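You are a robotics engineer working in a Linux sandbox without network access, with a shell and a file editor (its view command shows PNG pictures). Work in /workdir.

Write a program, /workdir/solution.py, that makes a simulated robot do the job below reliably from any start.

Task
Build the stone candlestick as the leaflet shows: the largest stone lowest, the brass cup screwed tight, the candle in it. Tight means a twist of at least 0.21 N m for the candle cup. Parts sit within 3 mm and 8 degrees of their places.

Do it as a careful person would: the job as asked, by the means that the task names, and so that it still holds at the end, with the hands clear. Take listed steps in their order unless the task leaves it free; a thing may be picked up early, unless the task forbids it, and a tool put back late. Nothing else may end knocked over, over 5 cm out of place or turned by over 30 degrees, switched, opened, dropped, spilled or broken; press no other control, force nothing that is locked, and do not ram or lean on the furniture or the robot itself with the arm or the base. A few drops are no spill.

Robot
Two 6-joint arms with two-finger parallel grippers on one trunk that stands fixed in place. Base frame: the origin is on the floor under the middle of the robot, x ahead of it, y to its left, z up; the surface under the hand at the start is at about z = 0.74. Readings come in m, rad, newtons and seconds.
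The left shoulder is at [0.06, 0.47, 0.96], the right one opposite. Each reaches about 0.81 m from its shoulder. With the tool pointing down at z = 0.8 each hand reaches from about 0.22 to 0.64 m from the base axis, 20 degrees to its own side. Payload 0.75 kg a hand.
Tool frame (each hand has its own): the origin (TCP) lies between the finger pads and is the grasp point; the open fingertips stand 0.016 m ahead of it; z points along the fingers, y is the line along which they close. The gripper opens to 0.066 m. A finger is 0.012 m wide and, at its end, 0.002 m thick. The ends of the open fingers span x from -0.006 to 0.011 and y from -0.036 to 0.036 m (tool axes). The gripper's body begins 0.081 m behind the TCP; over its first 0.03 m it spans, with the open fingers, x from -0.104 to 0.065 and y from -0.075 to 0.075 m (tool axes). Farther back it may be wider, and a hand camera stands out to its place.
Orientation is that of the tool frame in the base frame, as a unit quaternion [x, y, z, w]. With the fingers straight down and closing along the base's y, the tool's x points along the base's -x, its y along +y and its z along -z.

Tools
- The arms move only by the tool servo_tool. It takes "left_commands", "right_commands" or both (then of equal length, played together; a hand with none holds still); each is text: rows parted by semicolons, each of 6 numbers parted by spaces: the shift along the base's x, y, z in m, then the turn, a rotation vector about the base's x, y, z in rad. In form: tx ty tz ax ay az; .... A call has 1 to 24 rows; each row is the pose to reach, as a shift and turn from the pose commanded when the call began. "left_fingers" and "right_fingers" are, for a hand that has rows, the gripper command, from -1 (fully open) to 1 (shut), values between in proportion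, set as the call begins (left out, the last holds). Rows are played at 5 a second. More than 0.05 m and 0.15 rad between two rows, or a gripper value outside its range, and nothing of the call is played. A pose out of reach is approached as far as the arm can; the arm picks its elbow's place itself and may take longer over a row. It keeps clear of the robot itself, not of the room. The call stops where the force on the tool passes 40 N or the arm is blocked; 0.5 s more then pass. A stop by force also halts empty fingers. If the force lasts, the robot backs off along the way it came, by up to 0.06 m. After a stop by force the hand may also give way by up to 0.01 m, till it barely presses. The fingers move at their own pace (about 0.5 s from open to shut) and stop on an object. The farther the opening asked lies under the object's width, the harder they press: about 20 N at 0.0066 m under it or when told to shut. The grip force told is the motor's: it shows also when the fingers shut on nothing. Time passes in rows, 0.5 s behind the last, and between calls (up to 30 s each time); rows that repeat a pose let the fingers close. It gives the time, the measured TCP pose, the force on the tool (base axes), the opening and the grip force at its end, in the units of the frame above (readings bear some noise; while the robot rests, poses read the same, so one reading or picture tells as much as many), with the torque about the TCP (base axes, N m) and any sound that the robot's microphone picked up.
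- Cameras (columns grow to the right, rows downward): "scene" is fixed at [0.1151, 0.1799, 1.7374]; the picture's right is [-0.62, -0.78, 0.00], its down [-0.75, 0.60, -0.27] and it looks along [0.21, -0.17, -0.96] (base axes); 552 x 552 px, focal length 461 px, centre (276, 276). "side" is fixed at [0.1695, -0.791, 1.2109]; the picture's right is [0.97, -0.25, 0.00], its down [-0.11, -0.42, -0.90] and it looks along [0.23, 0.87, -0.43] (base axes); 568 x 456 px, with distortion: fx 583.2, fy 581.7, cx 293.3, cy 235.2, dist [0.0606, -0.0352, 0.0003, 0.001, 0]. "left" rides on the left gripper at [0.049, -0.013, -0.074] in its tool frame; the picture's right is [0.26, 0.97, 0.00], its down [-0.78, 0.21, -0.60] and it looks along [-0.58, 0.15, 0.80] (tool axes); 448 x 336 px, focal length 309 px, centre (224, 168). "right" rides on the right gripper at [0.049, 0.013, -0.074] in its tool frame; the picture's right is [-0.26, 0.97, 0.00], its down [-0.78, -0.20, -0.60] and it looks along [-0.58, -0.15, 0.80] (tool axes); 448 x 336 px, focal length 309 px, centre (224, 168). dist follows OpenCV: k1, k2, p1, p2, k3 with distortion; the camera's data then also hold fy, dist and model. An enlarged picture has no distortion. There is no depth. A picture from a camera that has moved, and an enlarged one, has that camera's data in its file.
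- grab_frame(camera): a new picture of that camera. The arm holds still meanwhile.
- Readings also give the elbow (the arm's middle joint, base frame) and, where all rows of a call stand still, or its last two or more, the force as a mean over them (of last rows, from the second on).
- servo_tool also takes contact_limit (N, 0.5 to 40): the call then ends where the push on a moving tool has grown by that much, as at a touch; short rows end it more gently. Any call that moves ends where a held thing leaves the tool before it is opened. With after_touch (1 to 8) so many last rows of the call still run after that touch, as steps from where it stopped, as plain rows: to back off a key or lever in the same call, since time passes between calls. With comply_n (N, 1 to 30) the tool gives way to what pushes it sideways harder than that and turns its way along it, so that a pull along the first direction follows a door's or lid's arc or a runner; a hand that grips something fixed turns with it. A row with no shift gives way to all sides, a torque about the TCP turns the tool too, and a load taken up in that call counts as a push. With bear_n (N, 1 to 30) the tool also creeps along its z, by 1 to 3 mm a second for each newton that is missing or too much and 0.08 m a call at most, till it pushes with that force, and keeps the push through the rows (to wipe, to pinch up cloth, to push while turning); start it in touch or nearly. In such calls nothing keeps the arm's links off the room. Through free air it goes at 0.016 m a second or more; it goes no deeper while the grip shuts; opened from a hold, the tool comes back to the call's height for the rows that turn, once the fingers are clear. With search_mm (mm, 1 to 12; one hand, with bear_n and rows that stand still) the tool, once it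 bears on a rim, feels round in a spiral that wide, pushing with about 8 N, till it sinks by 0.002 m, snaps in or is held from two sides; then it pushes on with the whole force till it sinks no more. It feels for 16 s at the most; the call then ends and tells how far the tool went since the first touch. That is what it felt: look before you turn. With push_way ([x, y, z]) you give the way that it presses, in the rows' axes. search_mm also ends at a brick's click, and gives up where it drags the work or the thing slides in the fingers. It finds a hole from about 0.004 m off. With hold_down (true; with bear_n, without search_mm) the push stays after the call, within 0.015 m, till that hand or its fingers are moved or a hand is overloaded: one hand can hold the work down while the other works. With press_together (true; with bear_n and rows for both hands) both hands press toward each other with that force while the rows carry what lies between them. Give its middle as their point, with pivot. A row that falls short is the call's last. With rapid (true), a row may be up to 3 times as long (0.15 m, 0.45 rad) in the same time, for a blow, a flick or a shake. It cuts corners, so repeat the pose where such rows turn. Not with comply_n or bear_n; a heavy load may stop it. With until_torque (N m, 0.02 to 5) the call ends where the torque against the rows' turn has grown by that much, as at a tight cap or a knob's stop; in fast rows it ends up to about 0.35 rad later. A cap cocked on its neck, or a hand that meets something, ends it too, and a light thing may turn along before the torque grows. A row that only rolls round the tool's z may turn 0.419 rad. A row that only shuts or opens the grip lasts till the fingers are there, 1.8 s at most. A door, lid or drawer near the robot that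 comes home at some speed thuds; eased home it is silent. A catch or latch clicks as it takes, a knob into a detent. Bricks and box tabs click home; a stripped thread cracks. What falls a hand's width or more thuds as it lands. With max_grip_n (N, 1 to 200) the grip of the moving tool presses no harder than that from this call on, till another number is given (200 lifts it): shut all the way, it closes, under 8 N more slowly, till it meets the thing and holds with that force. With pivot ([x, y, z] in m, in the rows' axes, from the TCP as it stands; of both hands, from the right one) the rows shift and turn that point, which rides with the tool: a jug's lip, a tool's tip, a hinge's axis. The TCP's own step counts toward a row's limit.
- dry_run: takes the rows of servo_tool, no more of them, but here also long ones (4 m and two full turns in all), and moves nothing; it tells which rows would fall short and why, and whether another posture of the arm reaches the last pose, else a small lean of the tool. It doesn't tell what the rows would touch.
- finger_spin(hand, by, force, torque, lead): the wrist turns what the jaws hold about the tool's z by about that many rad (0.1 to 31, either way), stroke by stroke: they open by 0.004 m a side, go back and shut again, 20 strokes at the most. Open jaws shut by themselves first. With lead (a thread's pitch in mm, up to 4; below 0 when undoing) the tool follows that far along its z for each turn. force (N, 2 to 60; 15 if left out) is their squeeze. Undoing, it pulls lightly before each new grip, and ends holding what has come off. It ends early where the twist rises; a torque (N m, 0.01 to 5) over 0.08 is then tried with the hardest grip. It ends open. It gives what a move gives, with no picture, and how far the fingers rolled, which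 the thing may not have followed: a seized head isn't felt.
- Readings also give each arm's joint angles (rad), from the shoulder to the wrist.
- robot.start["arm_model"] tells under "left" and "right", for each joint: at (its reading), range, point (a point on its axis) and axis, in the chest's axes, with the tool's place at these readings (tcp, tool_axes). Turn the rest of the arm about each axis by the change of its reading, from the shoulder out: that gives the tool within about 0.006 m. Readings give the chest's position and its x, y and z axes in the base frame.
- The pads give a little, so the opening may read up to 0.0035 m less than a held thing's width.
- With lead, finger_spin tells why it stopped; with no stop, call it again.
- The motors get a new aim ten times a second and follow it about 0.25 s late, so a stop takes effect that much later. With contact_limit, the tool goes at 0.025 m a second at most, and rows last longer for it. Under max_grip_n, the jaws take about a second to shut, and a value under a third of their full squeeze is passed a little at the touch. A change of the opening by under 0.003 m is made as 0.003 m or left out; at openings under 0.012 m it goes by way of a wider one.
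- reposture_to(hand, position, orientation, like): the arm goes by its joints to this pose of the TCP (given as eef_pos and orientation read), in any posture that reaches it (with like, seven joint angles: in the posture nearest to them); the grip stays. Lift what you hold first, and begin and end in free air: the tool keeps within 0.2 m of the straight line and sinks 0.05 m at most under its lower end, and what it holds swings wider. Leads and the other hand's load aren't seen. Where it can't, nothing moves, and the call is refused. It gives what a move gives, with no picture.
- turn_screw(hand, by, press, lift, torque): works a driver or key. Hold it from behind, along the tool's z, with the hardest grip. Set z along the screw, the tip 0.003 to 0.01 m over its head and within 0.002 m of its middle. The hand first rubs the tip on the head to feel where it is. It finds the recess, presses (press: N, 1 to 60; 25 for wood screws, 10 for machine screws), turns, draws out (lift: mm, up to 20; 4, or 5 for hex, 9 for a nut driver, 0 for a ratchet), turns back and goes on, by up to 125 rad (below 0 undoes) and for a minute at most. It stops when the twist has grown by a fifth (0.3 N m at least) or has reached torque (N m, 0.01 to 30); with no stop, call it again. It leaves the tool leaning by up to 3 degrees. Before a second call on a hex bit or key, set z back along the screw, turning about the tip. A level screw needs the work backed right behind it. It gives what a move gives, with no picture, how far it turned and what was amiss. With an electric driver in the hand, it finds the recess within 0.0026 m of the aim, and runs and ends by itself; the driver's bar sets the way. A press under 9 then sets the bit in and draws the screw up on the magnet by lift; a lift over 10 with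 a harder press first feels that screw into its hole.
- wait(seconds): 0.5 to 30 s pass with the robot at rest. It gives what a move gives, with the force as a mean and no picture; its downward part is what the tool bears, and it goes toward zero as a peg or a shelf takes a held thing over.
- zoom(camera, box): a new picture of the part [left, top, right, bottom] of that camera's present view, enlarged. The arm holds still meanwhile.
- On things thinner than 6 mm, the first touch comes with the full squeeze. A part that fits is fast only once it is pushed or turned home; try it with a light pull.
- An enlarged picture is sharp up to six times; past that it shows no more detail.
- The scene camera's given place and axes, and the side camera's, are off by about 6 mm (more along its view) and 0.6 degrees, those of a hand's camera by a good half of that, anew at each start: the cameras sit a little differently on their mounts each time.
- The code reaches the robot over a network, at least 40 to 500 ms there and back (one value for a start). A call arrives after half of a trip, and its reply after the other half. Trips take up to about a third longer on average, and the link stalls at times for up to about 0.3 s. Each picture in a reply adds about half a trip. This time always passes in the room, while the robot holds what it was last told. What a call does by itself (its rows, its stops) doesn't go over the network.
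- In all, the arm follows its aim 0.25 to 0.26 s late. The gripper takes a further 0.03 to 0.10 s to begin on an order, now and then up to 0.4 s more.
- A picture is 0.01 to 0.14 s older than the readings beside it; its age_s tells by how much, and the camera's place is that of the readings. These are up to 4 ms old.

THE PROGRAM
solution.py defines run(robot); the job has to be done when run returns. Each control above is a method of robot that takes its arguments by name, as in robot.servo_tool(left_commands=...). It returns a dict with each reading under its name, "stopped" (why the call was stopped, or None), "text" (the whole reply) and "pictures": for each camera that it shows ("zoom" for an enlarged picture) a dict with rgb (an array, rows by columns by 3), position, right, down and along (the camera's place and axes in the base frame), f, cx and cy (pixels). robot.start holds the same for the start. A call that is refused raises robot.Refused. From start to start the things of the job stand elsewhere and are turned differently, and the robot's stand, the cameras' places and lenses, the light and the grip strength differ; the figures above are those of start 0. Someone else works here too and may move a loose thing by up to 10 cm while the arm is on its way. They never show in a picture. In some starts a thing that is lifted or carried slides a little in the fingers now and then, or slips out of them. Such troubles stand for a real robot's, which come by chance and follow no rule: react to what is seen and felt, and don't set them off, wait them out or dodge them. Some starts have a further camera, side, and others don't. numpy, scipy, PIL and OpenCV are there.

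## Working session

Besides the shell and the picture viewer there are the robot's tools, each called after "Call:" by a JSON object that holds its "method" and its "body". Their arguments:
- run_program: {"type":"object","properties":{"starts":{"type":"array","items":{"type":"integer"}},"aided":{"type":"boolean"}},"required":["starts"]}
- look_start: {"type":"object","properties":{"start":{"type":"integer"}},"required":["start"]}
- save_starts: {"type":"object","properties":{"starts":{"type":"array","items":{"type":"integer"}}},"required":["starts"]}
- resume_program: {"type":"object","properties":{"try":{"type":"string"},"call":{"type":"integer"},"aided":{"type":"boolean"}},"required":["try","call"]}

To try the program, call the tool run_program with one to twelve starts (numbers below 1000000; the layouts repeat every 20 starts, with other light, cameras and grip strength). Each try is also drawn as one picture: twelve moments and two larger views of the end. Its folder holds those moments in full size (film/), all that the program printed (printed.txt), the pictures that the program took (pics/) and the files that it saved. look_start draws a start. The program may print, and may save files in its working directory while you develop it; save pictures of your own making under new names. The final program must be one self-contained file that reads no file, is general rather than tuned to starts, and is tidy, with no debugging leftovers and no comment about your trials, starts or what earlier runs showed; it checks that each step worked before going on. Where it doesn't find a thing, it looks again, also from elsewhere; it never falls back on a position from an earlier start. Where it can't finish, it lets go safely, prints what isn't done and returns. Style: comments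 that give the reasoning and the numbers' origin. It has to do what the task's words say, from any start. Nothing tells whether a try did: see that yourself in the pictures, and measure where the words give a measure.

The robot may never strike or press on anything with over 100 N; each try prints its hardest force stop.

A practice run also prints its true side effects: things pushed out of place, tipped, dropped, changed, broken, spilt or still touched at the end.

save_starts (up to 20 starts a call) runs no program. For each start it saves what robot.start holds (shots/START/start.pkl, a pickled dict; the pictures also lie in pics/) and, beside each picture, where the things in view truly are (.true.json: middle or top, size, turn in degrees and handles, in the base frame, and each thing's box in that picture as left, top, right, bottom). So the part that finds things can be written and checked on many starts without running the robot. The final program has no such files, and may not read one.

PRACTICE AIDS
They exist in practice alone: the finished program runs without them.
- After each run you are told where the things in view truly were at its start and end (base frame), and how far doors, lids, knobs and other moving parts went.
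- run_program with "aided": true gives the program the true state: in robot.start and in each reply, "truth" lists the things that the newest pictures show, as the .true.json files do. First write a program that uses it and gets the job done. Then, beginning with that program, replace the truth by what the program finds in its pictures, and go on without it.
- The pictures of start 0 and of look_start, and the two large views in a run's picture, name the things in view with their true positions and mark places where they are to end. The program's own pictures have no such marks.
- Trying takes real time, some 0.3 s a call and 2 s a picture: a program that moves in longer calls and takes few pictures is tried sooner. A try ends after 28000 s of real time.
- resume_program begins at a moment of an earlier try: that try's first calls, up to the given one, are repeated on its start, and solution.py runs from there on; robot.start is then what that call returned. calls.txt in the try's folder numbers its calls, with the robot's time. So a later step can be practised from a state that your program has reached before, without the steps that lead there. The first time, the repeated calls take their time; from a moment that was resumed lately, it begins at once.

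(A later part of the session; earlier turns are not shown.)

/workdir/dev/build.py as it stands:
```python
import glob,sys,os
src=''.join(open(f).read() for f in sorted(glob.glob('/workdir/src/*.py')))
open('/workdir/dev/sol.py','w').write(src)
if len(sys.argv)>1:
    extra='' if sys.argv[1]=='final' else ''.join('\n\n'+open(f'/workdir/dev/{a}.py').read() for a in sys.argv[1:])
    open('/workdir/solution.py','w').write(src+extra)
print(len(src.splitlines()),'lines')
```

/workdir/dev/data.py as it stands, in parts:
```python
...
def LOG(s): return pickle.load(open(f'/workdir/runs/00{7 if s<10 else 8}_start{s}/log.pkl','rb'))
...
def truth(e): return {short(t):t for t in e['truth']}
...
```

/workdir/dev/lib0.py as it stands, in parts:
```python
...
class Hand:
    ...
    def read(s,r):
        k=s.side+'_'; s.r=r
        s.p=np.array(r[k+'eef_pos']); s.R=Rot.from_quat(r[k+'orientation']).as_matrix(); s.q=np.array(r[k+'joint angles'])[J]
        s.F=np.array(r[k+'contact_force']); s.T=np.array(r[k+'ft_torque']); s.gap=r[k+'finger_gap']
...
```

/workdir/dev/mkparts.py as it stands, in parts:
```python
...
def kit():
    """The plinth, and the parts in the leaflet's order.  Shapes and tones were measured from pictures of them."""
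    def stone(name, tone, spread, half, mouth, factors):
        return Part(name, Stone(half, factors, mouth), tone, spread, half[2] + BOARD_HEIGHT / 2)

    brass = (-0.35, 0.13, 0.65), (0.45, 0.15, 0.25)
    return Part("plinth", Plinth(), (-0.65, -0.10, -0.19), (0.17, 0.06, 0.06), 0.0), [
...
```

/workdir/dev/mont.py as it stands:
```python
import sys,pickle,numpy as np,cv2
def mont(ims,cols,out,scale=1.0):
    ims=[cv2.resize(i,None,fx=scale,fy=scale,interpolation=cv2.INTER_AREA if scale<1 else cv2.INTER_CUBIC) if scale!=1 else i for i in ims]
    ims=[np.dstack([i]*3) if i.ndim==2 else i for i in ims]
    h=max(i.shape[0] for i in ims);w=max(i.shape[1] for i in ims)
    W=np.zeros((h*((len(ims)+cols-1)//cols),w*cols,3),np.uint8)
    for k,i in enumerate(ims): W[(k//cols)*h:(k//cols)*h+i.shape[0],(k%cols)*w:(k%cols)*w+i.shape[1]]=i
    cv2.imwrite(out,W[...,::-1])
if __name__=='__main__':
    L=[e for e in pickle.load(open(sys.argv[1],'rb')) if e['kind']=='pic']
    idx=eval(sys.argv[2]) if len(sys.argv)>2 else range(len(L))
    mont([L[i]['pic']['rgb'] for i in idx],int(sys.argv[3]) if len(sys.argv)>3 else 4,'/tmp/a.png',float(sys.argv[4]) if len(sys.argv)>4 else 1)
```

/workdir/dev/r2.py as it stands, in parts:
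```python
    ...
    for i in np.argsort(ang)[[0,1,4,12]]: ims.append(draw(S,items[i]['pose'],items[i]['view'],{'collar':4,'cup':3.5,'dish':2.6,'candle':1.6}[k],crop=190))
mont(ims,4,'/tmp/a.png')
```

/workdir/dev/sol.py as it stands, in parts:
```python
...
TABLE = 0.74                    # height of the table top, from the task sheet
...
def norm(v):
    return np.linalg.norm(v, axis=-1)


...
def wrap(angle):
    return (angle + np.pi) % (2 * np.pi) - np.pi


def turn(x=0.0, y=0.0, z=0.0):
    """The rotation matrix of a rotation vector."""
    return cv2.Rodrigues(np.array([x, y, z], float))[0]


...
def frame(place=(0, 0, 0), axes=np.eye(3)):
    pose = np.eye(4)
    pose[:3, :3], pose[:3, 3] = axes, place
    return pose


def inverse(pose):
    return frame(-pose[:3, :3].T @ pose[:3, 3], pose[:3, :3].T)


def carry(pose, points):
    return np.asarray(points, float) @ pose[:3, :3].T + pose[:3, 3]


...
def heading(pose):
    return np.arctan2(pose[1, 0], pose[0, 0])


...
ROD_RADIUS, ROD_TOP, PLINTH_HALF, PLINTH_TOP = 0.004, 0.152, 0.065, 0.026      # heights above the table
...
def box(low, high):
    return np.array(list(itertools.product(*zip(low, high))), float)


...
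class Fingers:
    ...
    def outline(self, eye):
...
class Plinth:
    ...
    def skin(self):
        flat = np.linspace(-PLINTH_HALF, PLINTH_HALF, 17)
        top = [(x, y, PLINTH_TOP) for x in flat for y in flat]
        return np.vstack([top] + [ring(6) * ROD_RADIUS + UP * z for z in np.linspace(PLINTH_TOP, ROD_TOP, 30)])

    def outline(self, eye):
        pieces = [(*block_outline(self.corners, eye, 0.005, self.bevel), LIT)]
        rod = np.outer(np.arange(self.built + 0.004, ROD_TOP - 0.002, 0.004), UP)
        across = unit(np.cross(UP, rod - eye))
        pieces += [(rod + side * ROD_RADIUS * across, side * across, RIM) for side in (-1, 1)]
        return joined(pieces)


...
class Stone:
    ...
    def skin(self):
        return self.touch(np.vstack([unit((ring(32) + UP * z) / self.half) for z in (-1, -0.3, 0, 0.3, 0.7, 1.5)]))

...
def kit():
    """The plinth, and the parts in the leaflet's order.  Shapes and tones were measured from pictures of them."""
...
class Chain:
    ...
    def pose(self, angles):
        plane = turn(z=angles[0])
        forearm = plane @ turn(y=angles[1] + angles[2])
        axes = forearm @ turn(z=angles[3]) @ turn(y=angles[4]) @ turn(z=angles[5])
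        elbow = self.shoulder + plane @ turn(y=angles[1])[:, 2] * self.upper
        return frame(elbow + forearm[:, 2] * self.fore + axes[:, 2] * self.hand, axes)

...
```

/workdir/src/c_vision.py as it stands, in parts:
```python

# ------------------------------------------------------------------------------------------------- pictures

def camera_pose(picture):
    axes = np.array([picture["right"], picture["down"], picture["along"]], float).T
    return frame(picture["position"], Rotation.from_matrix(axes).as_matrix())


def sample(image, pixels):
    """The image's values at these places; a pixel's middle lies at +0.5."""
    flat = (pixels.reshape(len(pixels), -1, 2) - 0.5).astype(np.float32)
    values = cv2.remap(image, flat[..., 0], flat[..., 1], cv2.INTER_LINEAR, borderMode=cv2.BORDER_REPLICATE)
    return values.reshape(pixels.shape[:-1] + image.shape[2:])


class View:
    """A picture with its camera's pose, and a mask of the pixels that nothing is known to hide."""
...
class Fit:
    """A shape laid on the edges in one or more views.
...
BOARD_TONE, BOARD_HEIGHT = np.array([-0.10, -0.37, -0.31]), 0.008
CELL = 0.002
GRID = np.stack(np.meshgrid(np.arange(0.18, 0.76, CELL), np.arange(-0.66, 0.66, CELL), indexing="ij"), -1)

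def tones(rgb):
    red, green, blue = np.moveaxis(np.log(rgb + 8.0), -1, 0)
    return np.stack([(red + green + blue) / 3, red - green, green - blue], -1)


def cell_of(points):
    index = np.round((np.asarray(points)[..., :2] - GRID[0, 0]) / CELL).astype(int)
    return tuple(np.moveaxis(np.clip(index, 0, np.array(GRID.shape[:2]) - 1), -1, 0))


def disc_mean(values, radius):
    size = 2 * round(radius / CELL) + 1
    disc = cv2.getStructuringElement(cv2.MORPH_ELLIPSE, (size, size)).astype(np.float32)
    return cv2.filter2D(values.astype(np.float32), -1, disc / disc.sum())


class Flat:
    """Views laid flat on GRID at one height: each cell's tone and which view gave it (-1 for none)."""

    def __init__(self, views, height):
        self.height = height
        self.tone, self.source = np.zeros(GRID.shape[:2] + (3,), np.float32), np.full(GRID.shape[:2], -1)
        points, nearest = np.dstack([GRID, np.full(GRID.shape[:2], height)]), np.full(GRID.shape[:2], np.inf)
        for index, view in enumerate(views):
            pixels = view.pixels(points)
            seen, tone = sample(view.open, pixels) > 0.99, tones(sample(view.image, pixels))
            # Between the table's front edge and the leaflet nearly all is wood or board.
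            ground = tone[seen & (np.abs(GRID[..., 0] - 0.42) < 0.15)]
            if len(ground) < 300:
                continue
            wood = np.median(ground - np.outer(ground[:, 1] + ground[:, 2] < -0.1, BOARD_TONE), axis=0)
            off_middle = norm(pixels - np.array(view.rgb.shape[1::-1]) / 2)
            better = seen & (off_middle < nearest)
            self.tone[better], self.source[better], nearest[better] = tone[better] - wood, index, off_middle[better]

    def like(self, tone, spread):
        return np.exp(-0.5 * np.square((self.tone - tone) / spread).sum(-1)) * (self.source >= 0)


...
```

```bash
cd /workdir && python3 - <<'E'
p='src/c_vision.py'; s=open(p).read()
a=s.index('class Flat:')
s=s[:a]+'''def grown(mask, radius):
    return disc_mean(mask, radius) > 1e-3


def cells_within(points):
    """The cells of GRID inside the convex hull of these points, seen from above."""
    mask = np.zeros(GRID.shape[:2], np.uint8)
    corners = np.round((np.asarray(points)[:, 1::-1] - GRID[0, 0, ::-1]) / CELL).astype(np.int32)
    return cv2.fillConvexPoly(mask, cv2.convexHull(corners), 1) > 0


def likeness(tone, wanted, spread):
    return np.exp(-0.5 * np.square((tone - wanted) / spread).sum(-1))


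def wood_tone(view):
    """The table's tone in a view.  Between its front edge and the leaflet nearly all is wood or blue board."""
    places = GRID[cell_of([0.27, 0])[0]:cell_of([0.58, 0])[0]:2, ::2]
    pixels = view.pixels(np.dstack([places, np.full(places.shape[:2], TABLE)]))
    ground = tones(sample(view.image, pixels))[sample(view.open, pixels) > 0.99]
    if len(ground) < 50:
        ground = tones(view.image[::8, ::8]).reshape(-1, 3)
    ground = ground[ground[:, 0] > np.percentile(ground[:, 0], 80) - 0.4]
    return np.median(ground - np.outer(ground[:, 1] + ground[:, 2] < -0.1, BOARD_TONE), axis=0)


class Look:
    """Views taken at one time, which can be laid flat on GRID at any height."""

    def __init__(self, views):
        self.views, self.woods, self.layers = views, [wood_tone(view) for view in views], {}

    def flat(self, height):
        """Each cell's tone, and the number of the view that gave it or -1."""
        if height not in self.layers:
            points, nearest = np.dstack([GRID, np.full(GRID.shape[:2], height)]), np.full(GRID.shape[:2], np.inf)
            tone, source = np.full(points.shape, 9, np.float32), np.full(GRID.shape[:2], -1)
            for index, view in enumerate(self.views):
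                pixels = view.pixels(points)
                off_middle = norm(pixels - np.array(view.rgb.shape[1::-1]) / 2)
                better = (sample(view.open, pixels) > 0.99) & (off_middle < nearest)
                tone[better] = tones(sample(view.image, pixels)[better]) - self.woods[index]
                source[better], nearest[better] = index, off_middle[better]
            self.layers[height] = tone, source
        return self.layers[height]


class Part:
    """One thing of the kit.  rest is the height of its origin above the table as it is laid out."""

    def __init__(self, name, shape, tone, spread, rest):
        self.name, self.shape, self.tone, self.spread, self.rest = name, shape, tone, spread, rest
        self.skin, self.half = shape.skin(), shape.half
        self.pose, self.built = None, False

    def stances(self, fallen):
        """The ways it may be turned, as it is laid out or after a fall."""
        if isinstance(self.shape, Plinth):
            return [] if fallen else [turn(z=a) for a in np.arange(4) * np.pi / 8]
        if isinstance(self.shape, Stone):
            return [turn(z=a) @ turn(x=np.pi * fallen) for a in np.arange(8) * np.pi / 4]
        if not fallen:
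            return [np.eye(3)]
        lying = [turn(z=a) @ turn(y=np.pi / 2) for a in np.arange(16) * np.pi / 8]
        return [turn(x=np.pi)] + (lying if self.half[2] > 0.01 else [])

    def doubt(self, across, height):
        """Standard deviations for a Fit.  Only a stone is apt to lie askew, on a board's edge."""
        tilt = {Plinth: 0.003, Stone: 0.08, Turned: 0.03}[type(self.shape)]
        return [across, across, height, tilt, tilt, 0.3]

    def candidates(self, tone, allowed):
        """The cells where the map looks most like this part: its colour inside, another one around it."""
        like = likeness(tone, self.tone, self.spread)
        inner, outer = 0.85 * self.half[1], 1.1 * self.half[0] + 0.004
        body = disc_mean(like, inner)
        near, far = disc_mean(like, outer) * outer ** 2, disc_mean(like, outer + 0.01) * (outer + 0.01) ** 2
        around = (far - near) / ((outer + 0.01) ** 2 - outer ** 2)
        score = body - around
        if isinstance(self.shape, Stone):       # the dark hole gives away even the stone of the table's colour
            score += body * np.clip(disc_mean(tone[..., 0], 0.01) - disc_mean(tone[..., 0], 0.002), 0, 1)
        score = score * allowed
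        for _ in range(5):
            cell = np.unravel_index(score.argmax(), score.shape)
            if score[cell] < 0.08:
                return
            yield cell
            score[norm(GRID - GRID[cell]) < 1.3 * self.half[1]] = 0

    def rate(self, fit, view, wood):
        """Gives a Fit its merit: the outline's match, lessened where the inside lacks this part's colour."""
        points = carry(fit.pose, self.shape.outline(carry(inverse(fit.pose), view.eye))[0])
        mask = np.zeros(view.open.shape, np.uint8)
        cv2.fillConvexPoly(mask, cv2.convexHull(np.clip(view.pixels(points), -9000, 9000).astype(np.int32)), 1)
        inside = tones(view.image[(mask > 0) & (view.open > 0)]) - wood
        share = likeness(inside, self.tone, self.spread).sum() / max(len(inside), 1)
        fit.merit = fit.match * min(share / 0.35, 1)
        return fit

    def search(self, look, allowed, fallen=False):
        """The best Fit of this part in the allowed cells, or None if nothing there passes for it."""
        level = TABLE + (0.02 if fallen or self.rest < 0.04 else self.rest)
        tone, source = look.flat(level)
        best = None
        for cell in self.candidates(tone, allowed & (source >= 0)):
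            view, wood = look.views[source[cell]], look.woods[source[cell]]
            sight = np.r_[GRID[cell], level] - view.eye
            for axes in self.stances(False) + (self.stances(True) if fallen else []):
                height = TABLE + (np.abs(axes[2]) @ self.half + 0.004 if fallen and self.rest else self.rest)
                spot = view.eye + sight * (max(height, TABLE + 0.02) - view.eye[2]) / sight[2]
                fit = Fit(self.shape, frame([*spot[:2], height], axes), [view], self.doubt(0.01, 0.002),
                          0.006 + 0.08 * self.half[0])
                if best is None or fit.match > best.merit:
                    best = max(filter(None, (best, self.rate(fit, view, wood))), key=lambda each: each.merit)
            if best.merit > 0.7:
                break
        return best if best and best.merit > 0.5 else None
'''
open(p,'w').write(s)
E
cat > src/d0_scene.py <<'E'


# ------------------------------------------------------------------------------------------------- the table

class Scene:
    """Where everything is, in the scene camera's frame; the arms are gauged to agree with it."""

    def __init__(self, robot):
        self.robot, self.whole = robot, robot.start["pictures"]["scene"]
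        self.plinth, self.parts = kit()
        self.boards = self.clutter = self.ground = np.zeros(GRID.shape[:2], bool)

    def tiles(self):
        """Three enlarged pictures that cover the work area, at about 1 mm to a pixel."""
        whole, size = View(self.whole, camera_pose(self.whole)), np.array(np.shape(self.whole["rgb"])[1::-1])
        views = []
        for right, left in ((-0.55, -0.1), (-0.22, 0.22), (0.1, 0.58)):
            corners = np.clip(whole.pixels(box((0.21, right, 0.76), (0.66, left, 0.76))), 0, size)
            half = size / 2 * np.clip((np.ptp(corners, axis=0) / size).max(), 0.2, 1)
            middle = np.clip((corners.min(0) + corners.max(0)) / 2, half, size - half)
            picture = self.robot.zoom(camera="scene", box=[*map(float, middle - half), *map(float, middle + half)])
            views.append(View(picture["pictures"]["zoom"], camera_pose(picture["pictures"]["zoom"])))
        return views

    def shadow(self, part, eye, height):
        """The cells that a part covers when a picture from this eye is laid flat at this height."""
        points = carry(part.pose, part.skin)
        flat = eye + (points - eye) * ((height - eye[2]) / (points[:, 2:] - eye[2]))
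        if part is self.plinth:
            low = points[:, 2] < TABLE + PLINTH_TOP + 0.001
            return cells_within(np.vstack([flat[low], points[low]])) | cells_within(flat[~low])
        return cells_within(flat)

    def survey(self, views=None):
        """Finds every loose part again, the boards, and whatever else stands on the table."""
        look = Look(views or self.tiles())
        eye, taken = look.views[0].eye, np.zeros(GRID.shape[:2], bool)
        allowed = (GRID[..., 0] < 0.68) & (np.abs(GRID[..., 1]) < 0.6)
        for part in [self.plinth] + self.parts:
            if not part.built:
                fit = part.search(look, allowed & ~taken)
                part.pose = fit.pose if fit else None
            if part.pose is not None:
                taken |= self.shadow(part, eye, TABLE + 0.02)
        self.chart(look, eye)

    def chart(self, look, eye):
        """Maps the boards, the bare ground that a part can be put on, and the clutter to keep away from."""
        tone, source = look.flat(TABLE + 0.004)
        parts = np.zeros(GRID.shape[:2], bool)
        for part in [self.plinth] + self.parts:
            if part.pose is not None:
                parts |= grown(self.shadow(part, eye, TABLE + 0.004), 0.006)
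        blue = likeness(tone, BOARD_TONE - [0.08, 0, 0], (0.25, 0.07, 0.07)) > 0.2
        self.boards = np.zeros_like(blue)
        for patch in patches(disc_mean(blue, 0.004) > 0.6, 0.008):
            corners = cv2.boxPoints(cv2.minAreaRect(GRID[patch].astype(np.float32)))
            self.boards |= grown(cells_within(corners), CELL)
        wood = disc_mean(likeness(tone, (-0.05, 0, 0), (0.16, 0.035, 0.045)) > 0.1, 0.006) > 0.5
        self.ground = wood | self.boards | parts
        # Before the table's front edge there is only the floor; what else is no ground stands on the table.
        other = ~self.ground & (source >= 0) & (GRID[..., 0] > 0.3)
        self.clutter = np.zeros_like(blue)
        for patch in patches(disc_mean(other, 0.008) > 0.5, 0.002):
            self.clutter |= cells_within(GRID[patch])


def patches(mask, area):
    """The connected pieces of a mask that have at least this area."""
    count, labels, stats, _ = cv2.connectedComponentsWithStats(mask.astype(np.uint8))
    return [labels == index for index in range(1, count) if stats[index, cv2.CC_STAT_AREA] * CELL ** 2 > area]
E
python3 dev/build.py
cat > dev/sv1.py <<'E'
from data import *
from sol import *
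import time
R={}; ims=[]
class Rb: pass
for s in range(20):
    T=[e for e in LOG(s) if e.get('tag') in('tile','scene')]; tr=truth(T[0]); views=[View(e['pic'],camera_pose(e['pic'])) for e in T[1:]]; t0=time.time(); off=None; o=''
    rb=Rb(); rb.start=dict(pictures=dict(scene=T[0]['pic'])); S=Scene(rb); S.survey(views)
    for p in [S.plinth]+S.parts:
        k=p.name.replace(' stone','').replace('drip ','')
        if p.pose is None: o+=f' {k}:NONE'; continue
        d=(p.pose[:2,3]-tr[k]['centre'][:2])*1000
        if off is None: off=d
        e=norm(d-off); ye=np.degrees(wrap(heading(p.pose)-np.radians(tr[k]['yaw'])))
        if e>9 or (isinstance(p.shape,Stone) and abs(ye)>10): o+=f' {k}: e{e:.0f} y{ye:.0f}'
    print(s,f'{time.time()-t0:.1f}s',off.round(),o)
    tone,src=Look(views).flat(TABLE+.004); im=np.dstack([np.clip(170+tone[...,0]*140,0,255)]*3)*(src>=0)[...,None]
    im[S.boards]*=[.7,.8,1.2]; im[S.clutter]*=[1.2,.6,.6]; im[~S.ground&~S.clutter]*=[.6,1.2,.6]; ims.append(np.clip(im,0,255).astype(np.uint8)[::-1,::-1])
mont(ims,4,'/tmp/a.png',0.6)
E
python3 dev/sv1.py
```

```text
704 linesTraceback (most recent call last):
  File "/workdir/dev/sv1.py", line 8, in <module>
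    rb=Rb(); rb.start=dict(pictures=dict(scene=T[0]['pic'])); S=Scene(rb); S.survey(views)
                                                                           ~~~~~~~~^^^^^^^
  File "/workdir/dev/sol.py", line 601, in survey
    taken |= self.shadow(part, eye, TABLE + 0.02)
             ~~~~~~~~~~~^^^^^^^^^^^^^^^^^^^^^^^^^
  File "/workdir/dev/sol.py", line 588, in shadow
    return cells_within(np.vstack([flat[low], points[low]])) | cells_within(flat[~low])
           ~~~~~~~~~~~~^^^^^^^^^^^^^^^^^^^^^^^^^^^^^^^^^^^^^
  File "/workdir/dev/sol.py", line 412, in cells_within
    return cv2.fillConvexPoly(mask, cv2.convexHull(corners), 1) > 0
           ~~~~~~~~~~~~~~~~~~^^^^^^^^^^^^^^^^^^^^^^^^^^^^^^^^^^
cv2.error: OpenCV(4.12.0) /io/opencv/modules/imgproc/src/drawing.cpp:2404: error: (-215:Assertion failed) points.checkVector(2, CV_32S) >= 0 in function 'fillConvexPoly'
```

View /tmp/a.png

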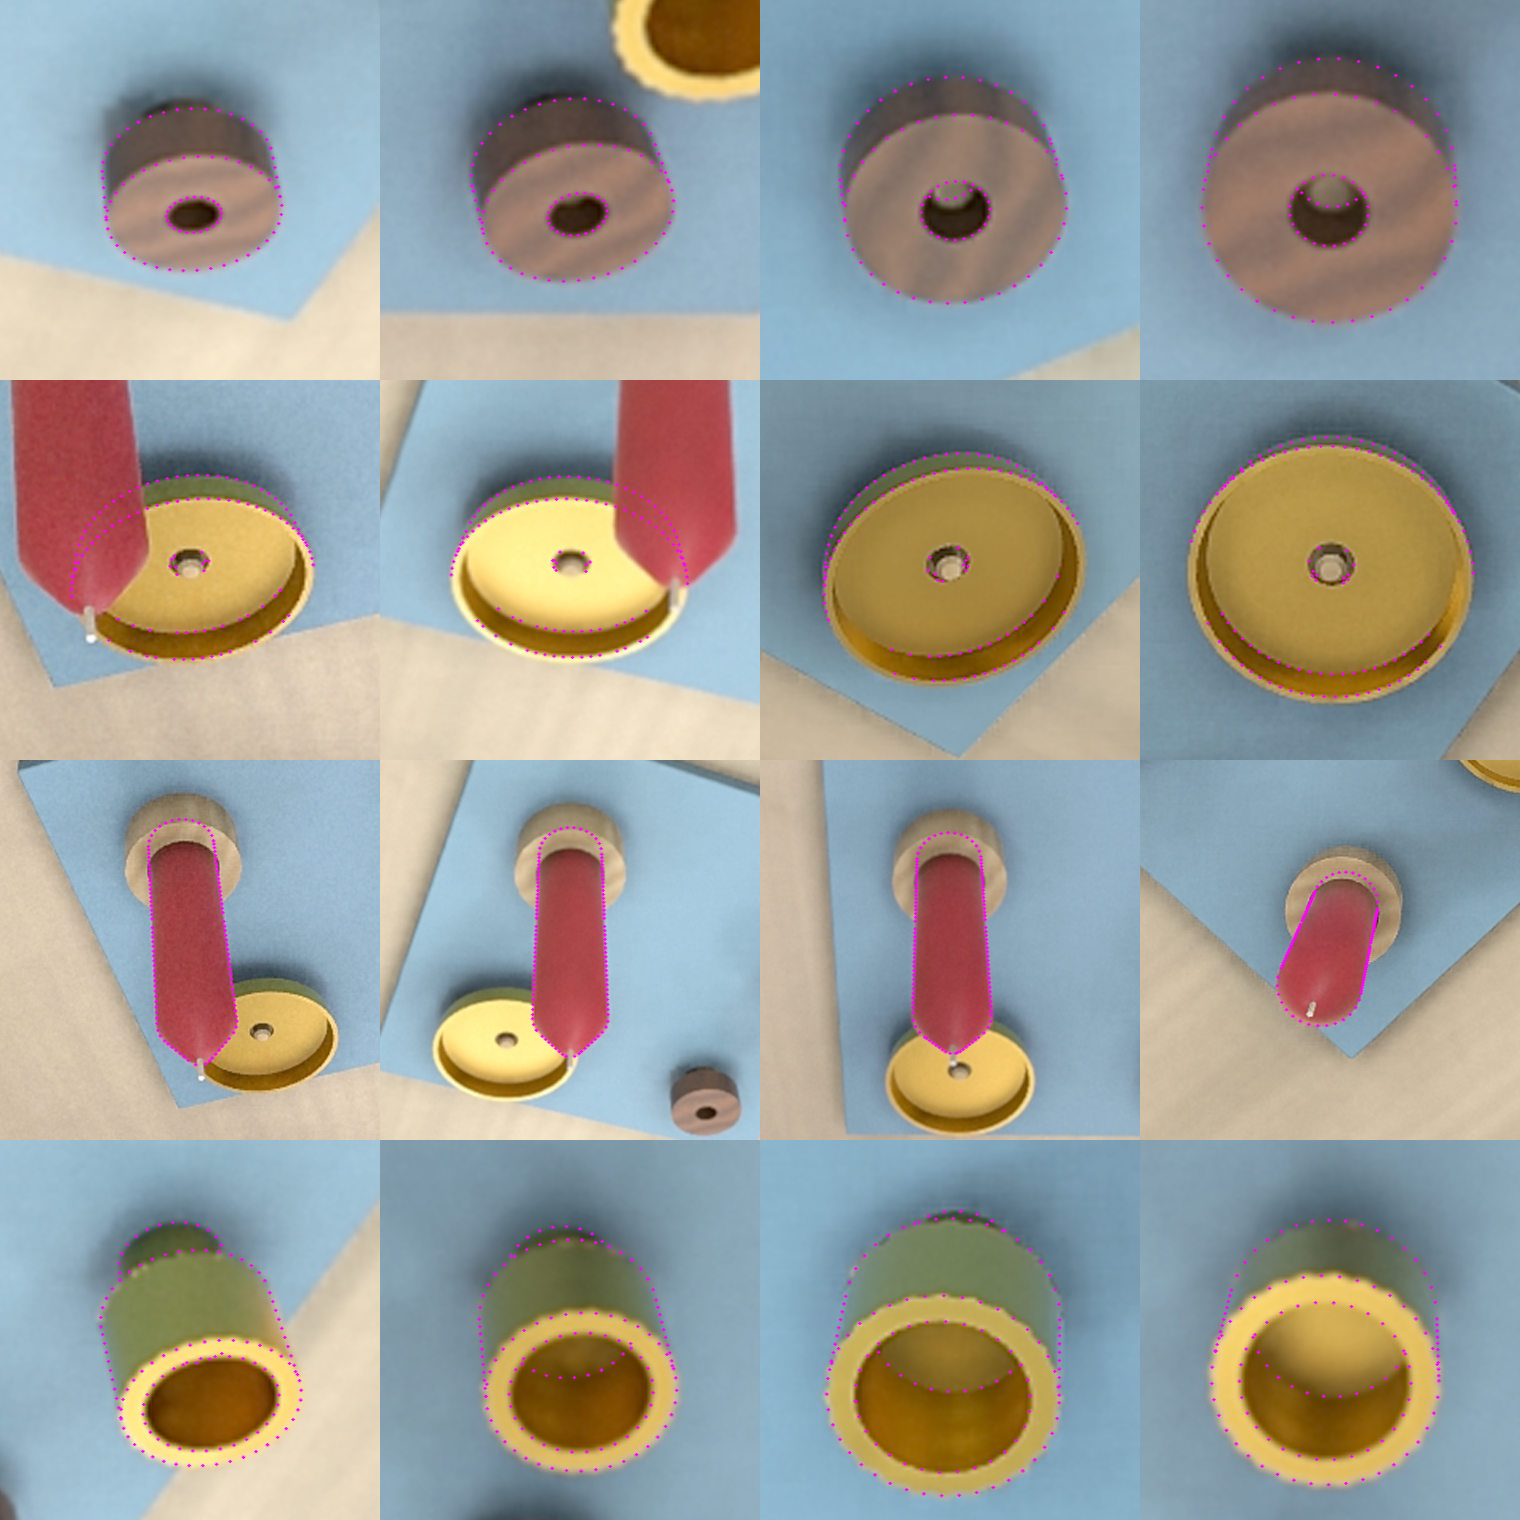

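```bash
cd /workdir && sed -i 's/low = points\[:, 2\] < TABLE + PLINTH_TOP + 0.001/low = part.skin[:, 2] < PLINTH_TOP + 0.001/' src/d0_scene.py && sed -i 's/self.doubt(0.01, 0.002),/self.doubt(0.01, 0.0003),/' src/c_vision.py && python3 dev/build.py && python3 dev/sv1.py
```

```text
704 lines
0 2.7s [-16. -12.]  cup: e314 y-157 candle: e12 y-93
1 3.9s [ 3. -3.]  tan:NONE cup:NONE candle: e9 y-95
2 2.8s [-316. -448.]  grey: e572 y0 white: e569 y1 red: e568 y1 tan: e566 y1 black: e566 y-0 collar: e568 y-86 dish: e569 y-86 cup: e627 y-88 candle: e565 y-86
3 3.1s [12. -3.]  tan: e1 y-167
4 2.3s [-1. -0.]  red: e13 y3 cup:NONE candle: e18 y-94
5 3.6s [-1. -8.]  cup: e339 y26
6 2.4s [-5. -2.]  cup:NONE
7 2.4s [-9.  0.] 
8 2.6s [-5. -7.] 
9 2.8s [-15.  -3.]  cup: e315 y-95
10 4.6s [ -8. -24.]  tan:NONE
11 2.8s [ -6. -11.]  cup: e300 y99
12 3.9s [ 2. -1.]  tan: e10 y-0
13 2.6s [4. 5.] 
14 2.7s [ -8. -11.]  cup: e316 y-81
15 3.8s [8. 1.] 
16 3.1s [ -5. -24.] 
17 3.4s [5. 4.]  cup: e10 y-64
18 3.5s [21.  6.] 
19 4.2s [-3.  5.]  tan:NONE cup: e344 y51
```

View /tmp/a.png

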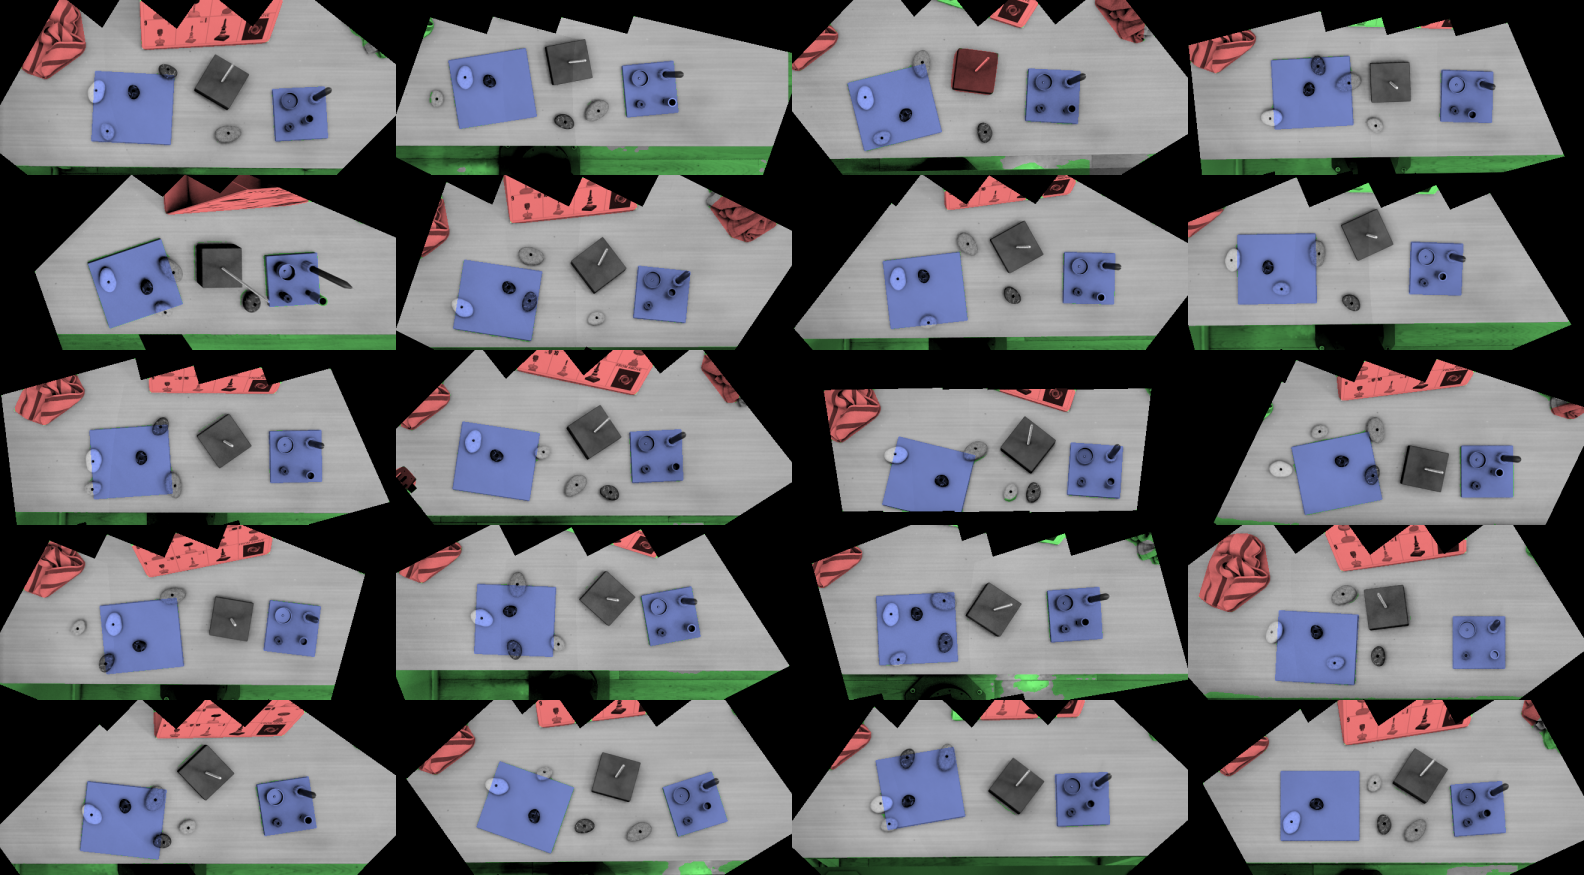

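```bash
cd /workdir && python3 - <<'E'
p='src/c_vision.py'; s=open(p).read()
s=s.replace('''        score = body - around
        if isinstance(self.shape, Stone):       # the dark hole gives away even the stone of the table's colour
            score += body * np.clip(disc_mean(tone[..., 0], 0.01) - disc_mean(tone[..., 0], 0.002), 0, 1)
''','''        score = np.maximum(body - around, 0)
        if isinstance(self.shape, Stone):       # the dark hole gives away even the stone of the table's colour
            shade = np.minimum(tone[..., 0], 0.5)
            score += body * np.clip(disc_mean(shade, 0.01) - disc_mean(shade, 0.002), 0, 1)
''')
s=s.replace('''        near, far = disc_mean(like, outer) * outer ** 2, disc_mean(like, outer + 0.01) * (outer + 0.01) ** 2
''','''        like = np.maximum(like, 0.5 * (tone[..., 0] == UNSEEN))
        near, far = disc_mean(like, outer) * outer ** 2, disc_mean(like, outer + 0.01) * (outer + 0.01) ** 2
''')
s=s.replace("np.full(points.shape, 9, np.float32)","np.full(points.shape, UNSEEN, np.float32)").replace("CELL = 0.002\n","CELL, UNSEEN = 0.002, 9\n")
a=s.index('    def rate('); b=s.index('    def search(')
s=s[:a]+'''    def rate(self, fit, view, wood):
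        """Gives a Fit its merit: the outline's match, lessened where little of the outline is in sight, where
        the inside lacks this part's colour, and where that colour goes on outside."""
        points = carry(fit.pose, self.shape.outline(carry(inverse(fit.pose), view.eye))[0])
        hull = cv2.convexHull(np.clip(view.pixels(points), -9000, 9000).astype(np.int32))
        inside, band = np.zeros((2,) + view.open.shape, np.uint8)
        cv2.fillConvexPoly(inside, hull, 1)
        cv2.polylines(band, [hull], True, 1, min(int(0.016 * view.focal / norm(view.eye - fit.pose[:3, 3])) + 1, 99))
        within, beyond = (likeness(tones(view.image[(mask > 0) & (view.open > 0)]) - wood, self.tone, self.spread)
                          for mask in (inside, band > inside))
        within, beyond = within.sum() / max(len(within), 1), beyond.sum() / max(len(beyond), 1)
        beyond = max(beyond - likeness(np.zeros(3), self.tone, self.spread), 0)
        fit.merit = fit.match * min(2 * fit.seen / len(points), 1) * min(within / 0.35, 1) * (1 - beyond)
        return fit

'''+s[b:]
open(p,'w').write(s)
p='dev/mkparts.py'; s=open(p).read()
s=s.replace("brass = (-0.35, 0.13, 0.65), (0.45, 0.15, 0.25)","brass = (-0.6, 0.15, 0.75), (0.9, 0.35, 0.3)")
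open(p,'w').write(s)
p='src/d0_scene.py'; s=open(p).read()
s=s.replace("part.pose = fit.pose if fit else None","part.pose = fit.pose if fit else None; part.fit = fit")
open(p,'w').write(s)
p='dev/sv1.py'; s=open(p).read()
s=s.replace("        if e>9 or","        R.setdefault(k,[]).append((p.fit.merit,p.fit.match))\n        if e>12 or").replace("mont(ims,4","for k,v in R.items(): print(k,np.sort(v,0)[[0,1,10]].T.ravel())\nmont(ims,4")
open(p,'w').write(s)
E
python3 dev/mkparts.py dev/stones0.pkl; python3 dev/build.py && python3 dev/sv1.py
```

```text
711 lines
0 2.8s [-16. -12.] 
1 2.7s [ 3. -3.]  tan: e1 y163
2 3.0s [22. 10.]  candle: e13 y-86
3 2.6s [12. -3.]  tan: e1 y-167
4 2.7s [-1. -0.]  red: e13 y3 candle: e18 y-94
5 2.9s [-1. -8.] 
6 2.6s [-5. -2.] 
7 2.6s [-9.  0.] 
8 2.8s [-5. -7.] 
9 3.6s [-15.  -3.] 
10 3.0s [ -8. -24.] 
11 3.5s [ -6. -11.] 
12 2.9s [ 2. -1.] 
13 2.6s [4. 5.] 
14 2.6s [ -8. -11.] 
15 2.6s [8. 1.] 
16 2.7s [ -5. -24.] 
17 2.6s [5. 4.] 
18 2.6s [21.  6.] 
19 2.6s [-3.  5.] 
plinth [0.52 0.55 0.82 0.52 0.55 0.82]
grey [0.78 0.79 0.86 0.8  0.8  0.86]
white [0.86 0.88 0.94 0.86 0.88 0.94]
red [0.84 0.89 0.95 0.85 0.89 0.95]
tan [0.71 0.74 0.82 0.71 0.74 0.82]
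black [0.83 0.84 0.93 0.83 0.84 0.93]
collar [0.59 0.69 0.95 0.69 0.87 0.95]
dish [0.63 0.64 0.74 0.63 0.64 0.74]
cup [0.61 0.68 0.76 0.68 0.68 0.88]
candle [0.7  0.72 0.78 0.7  0.72 0.78]
```

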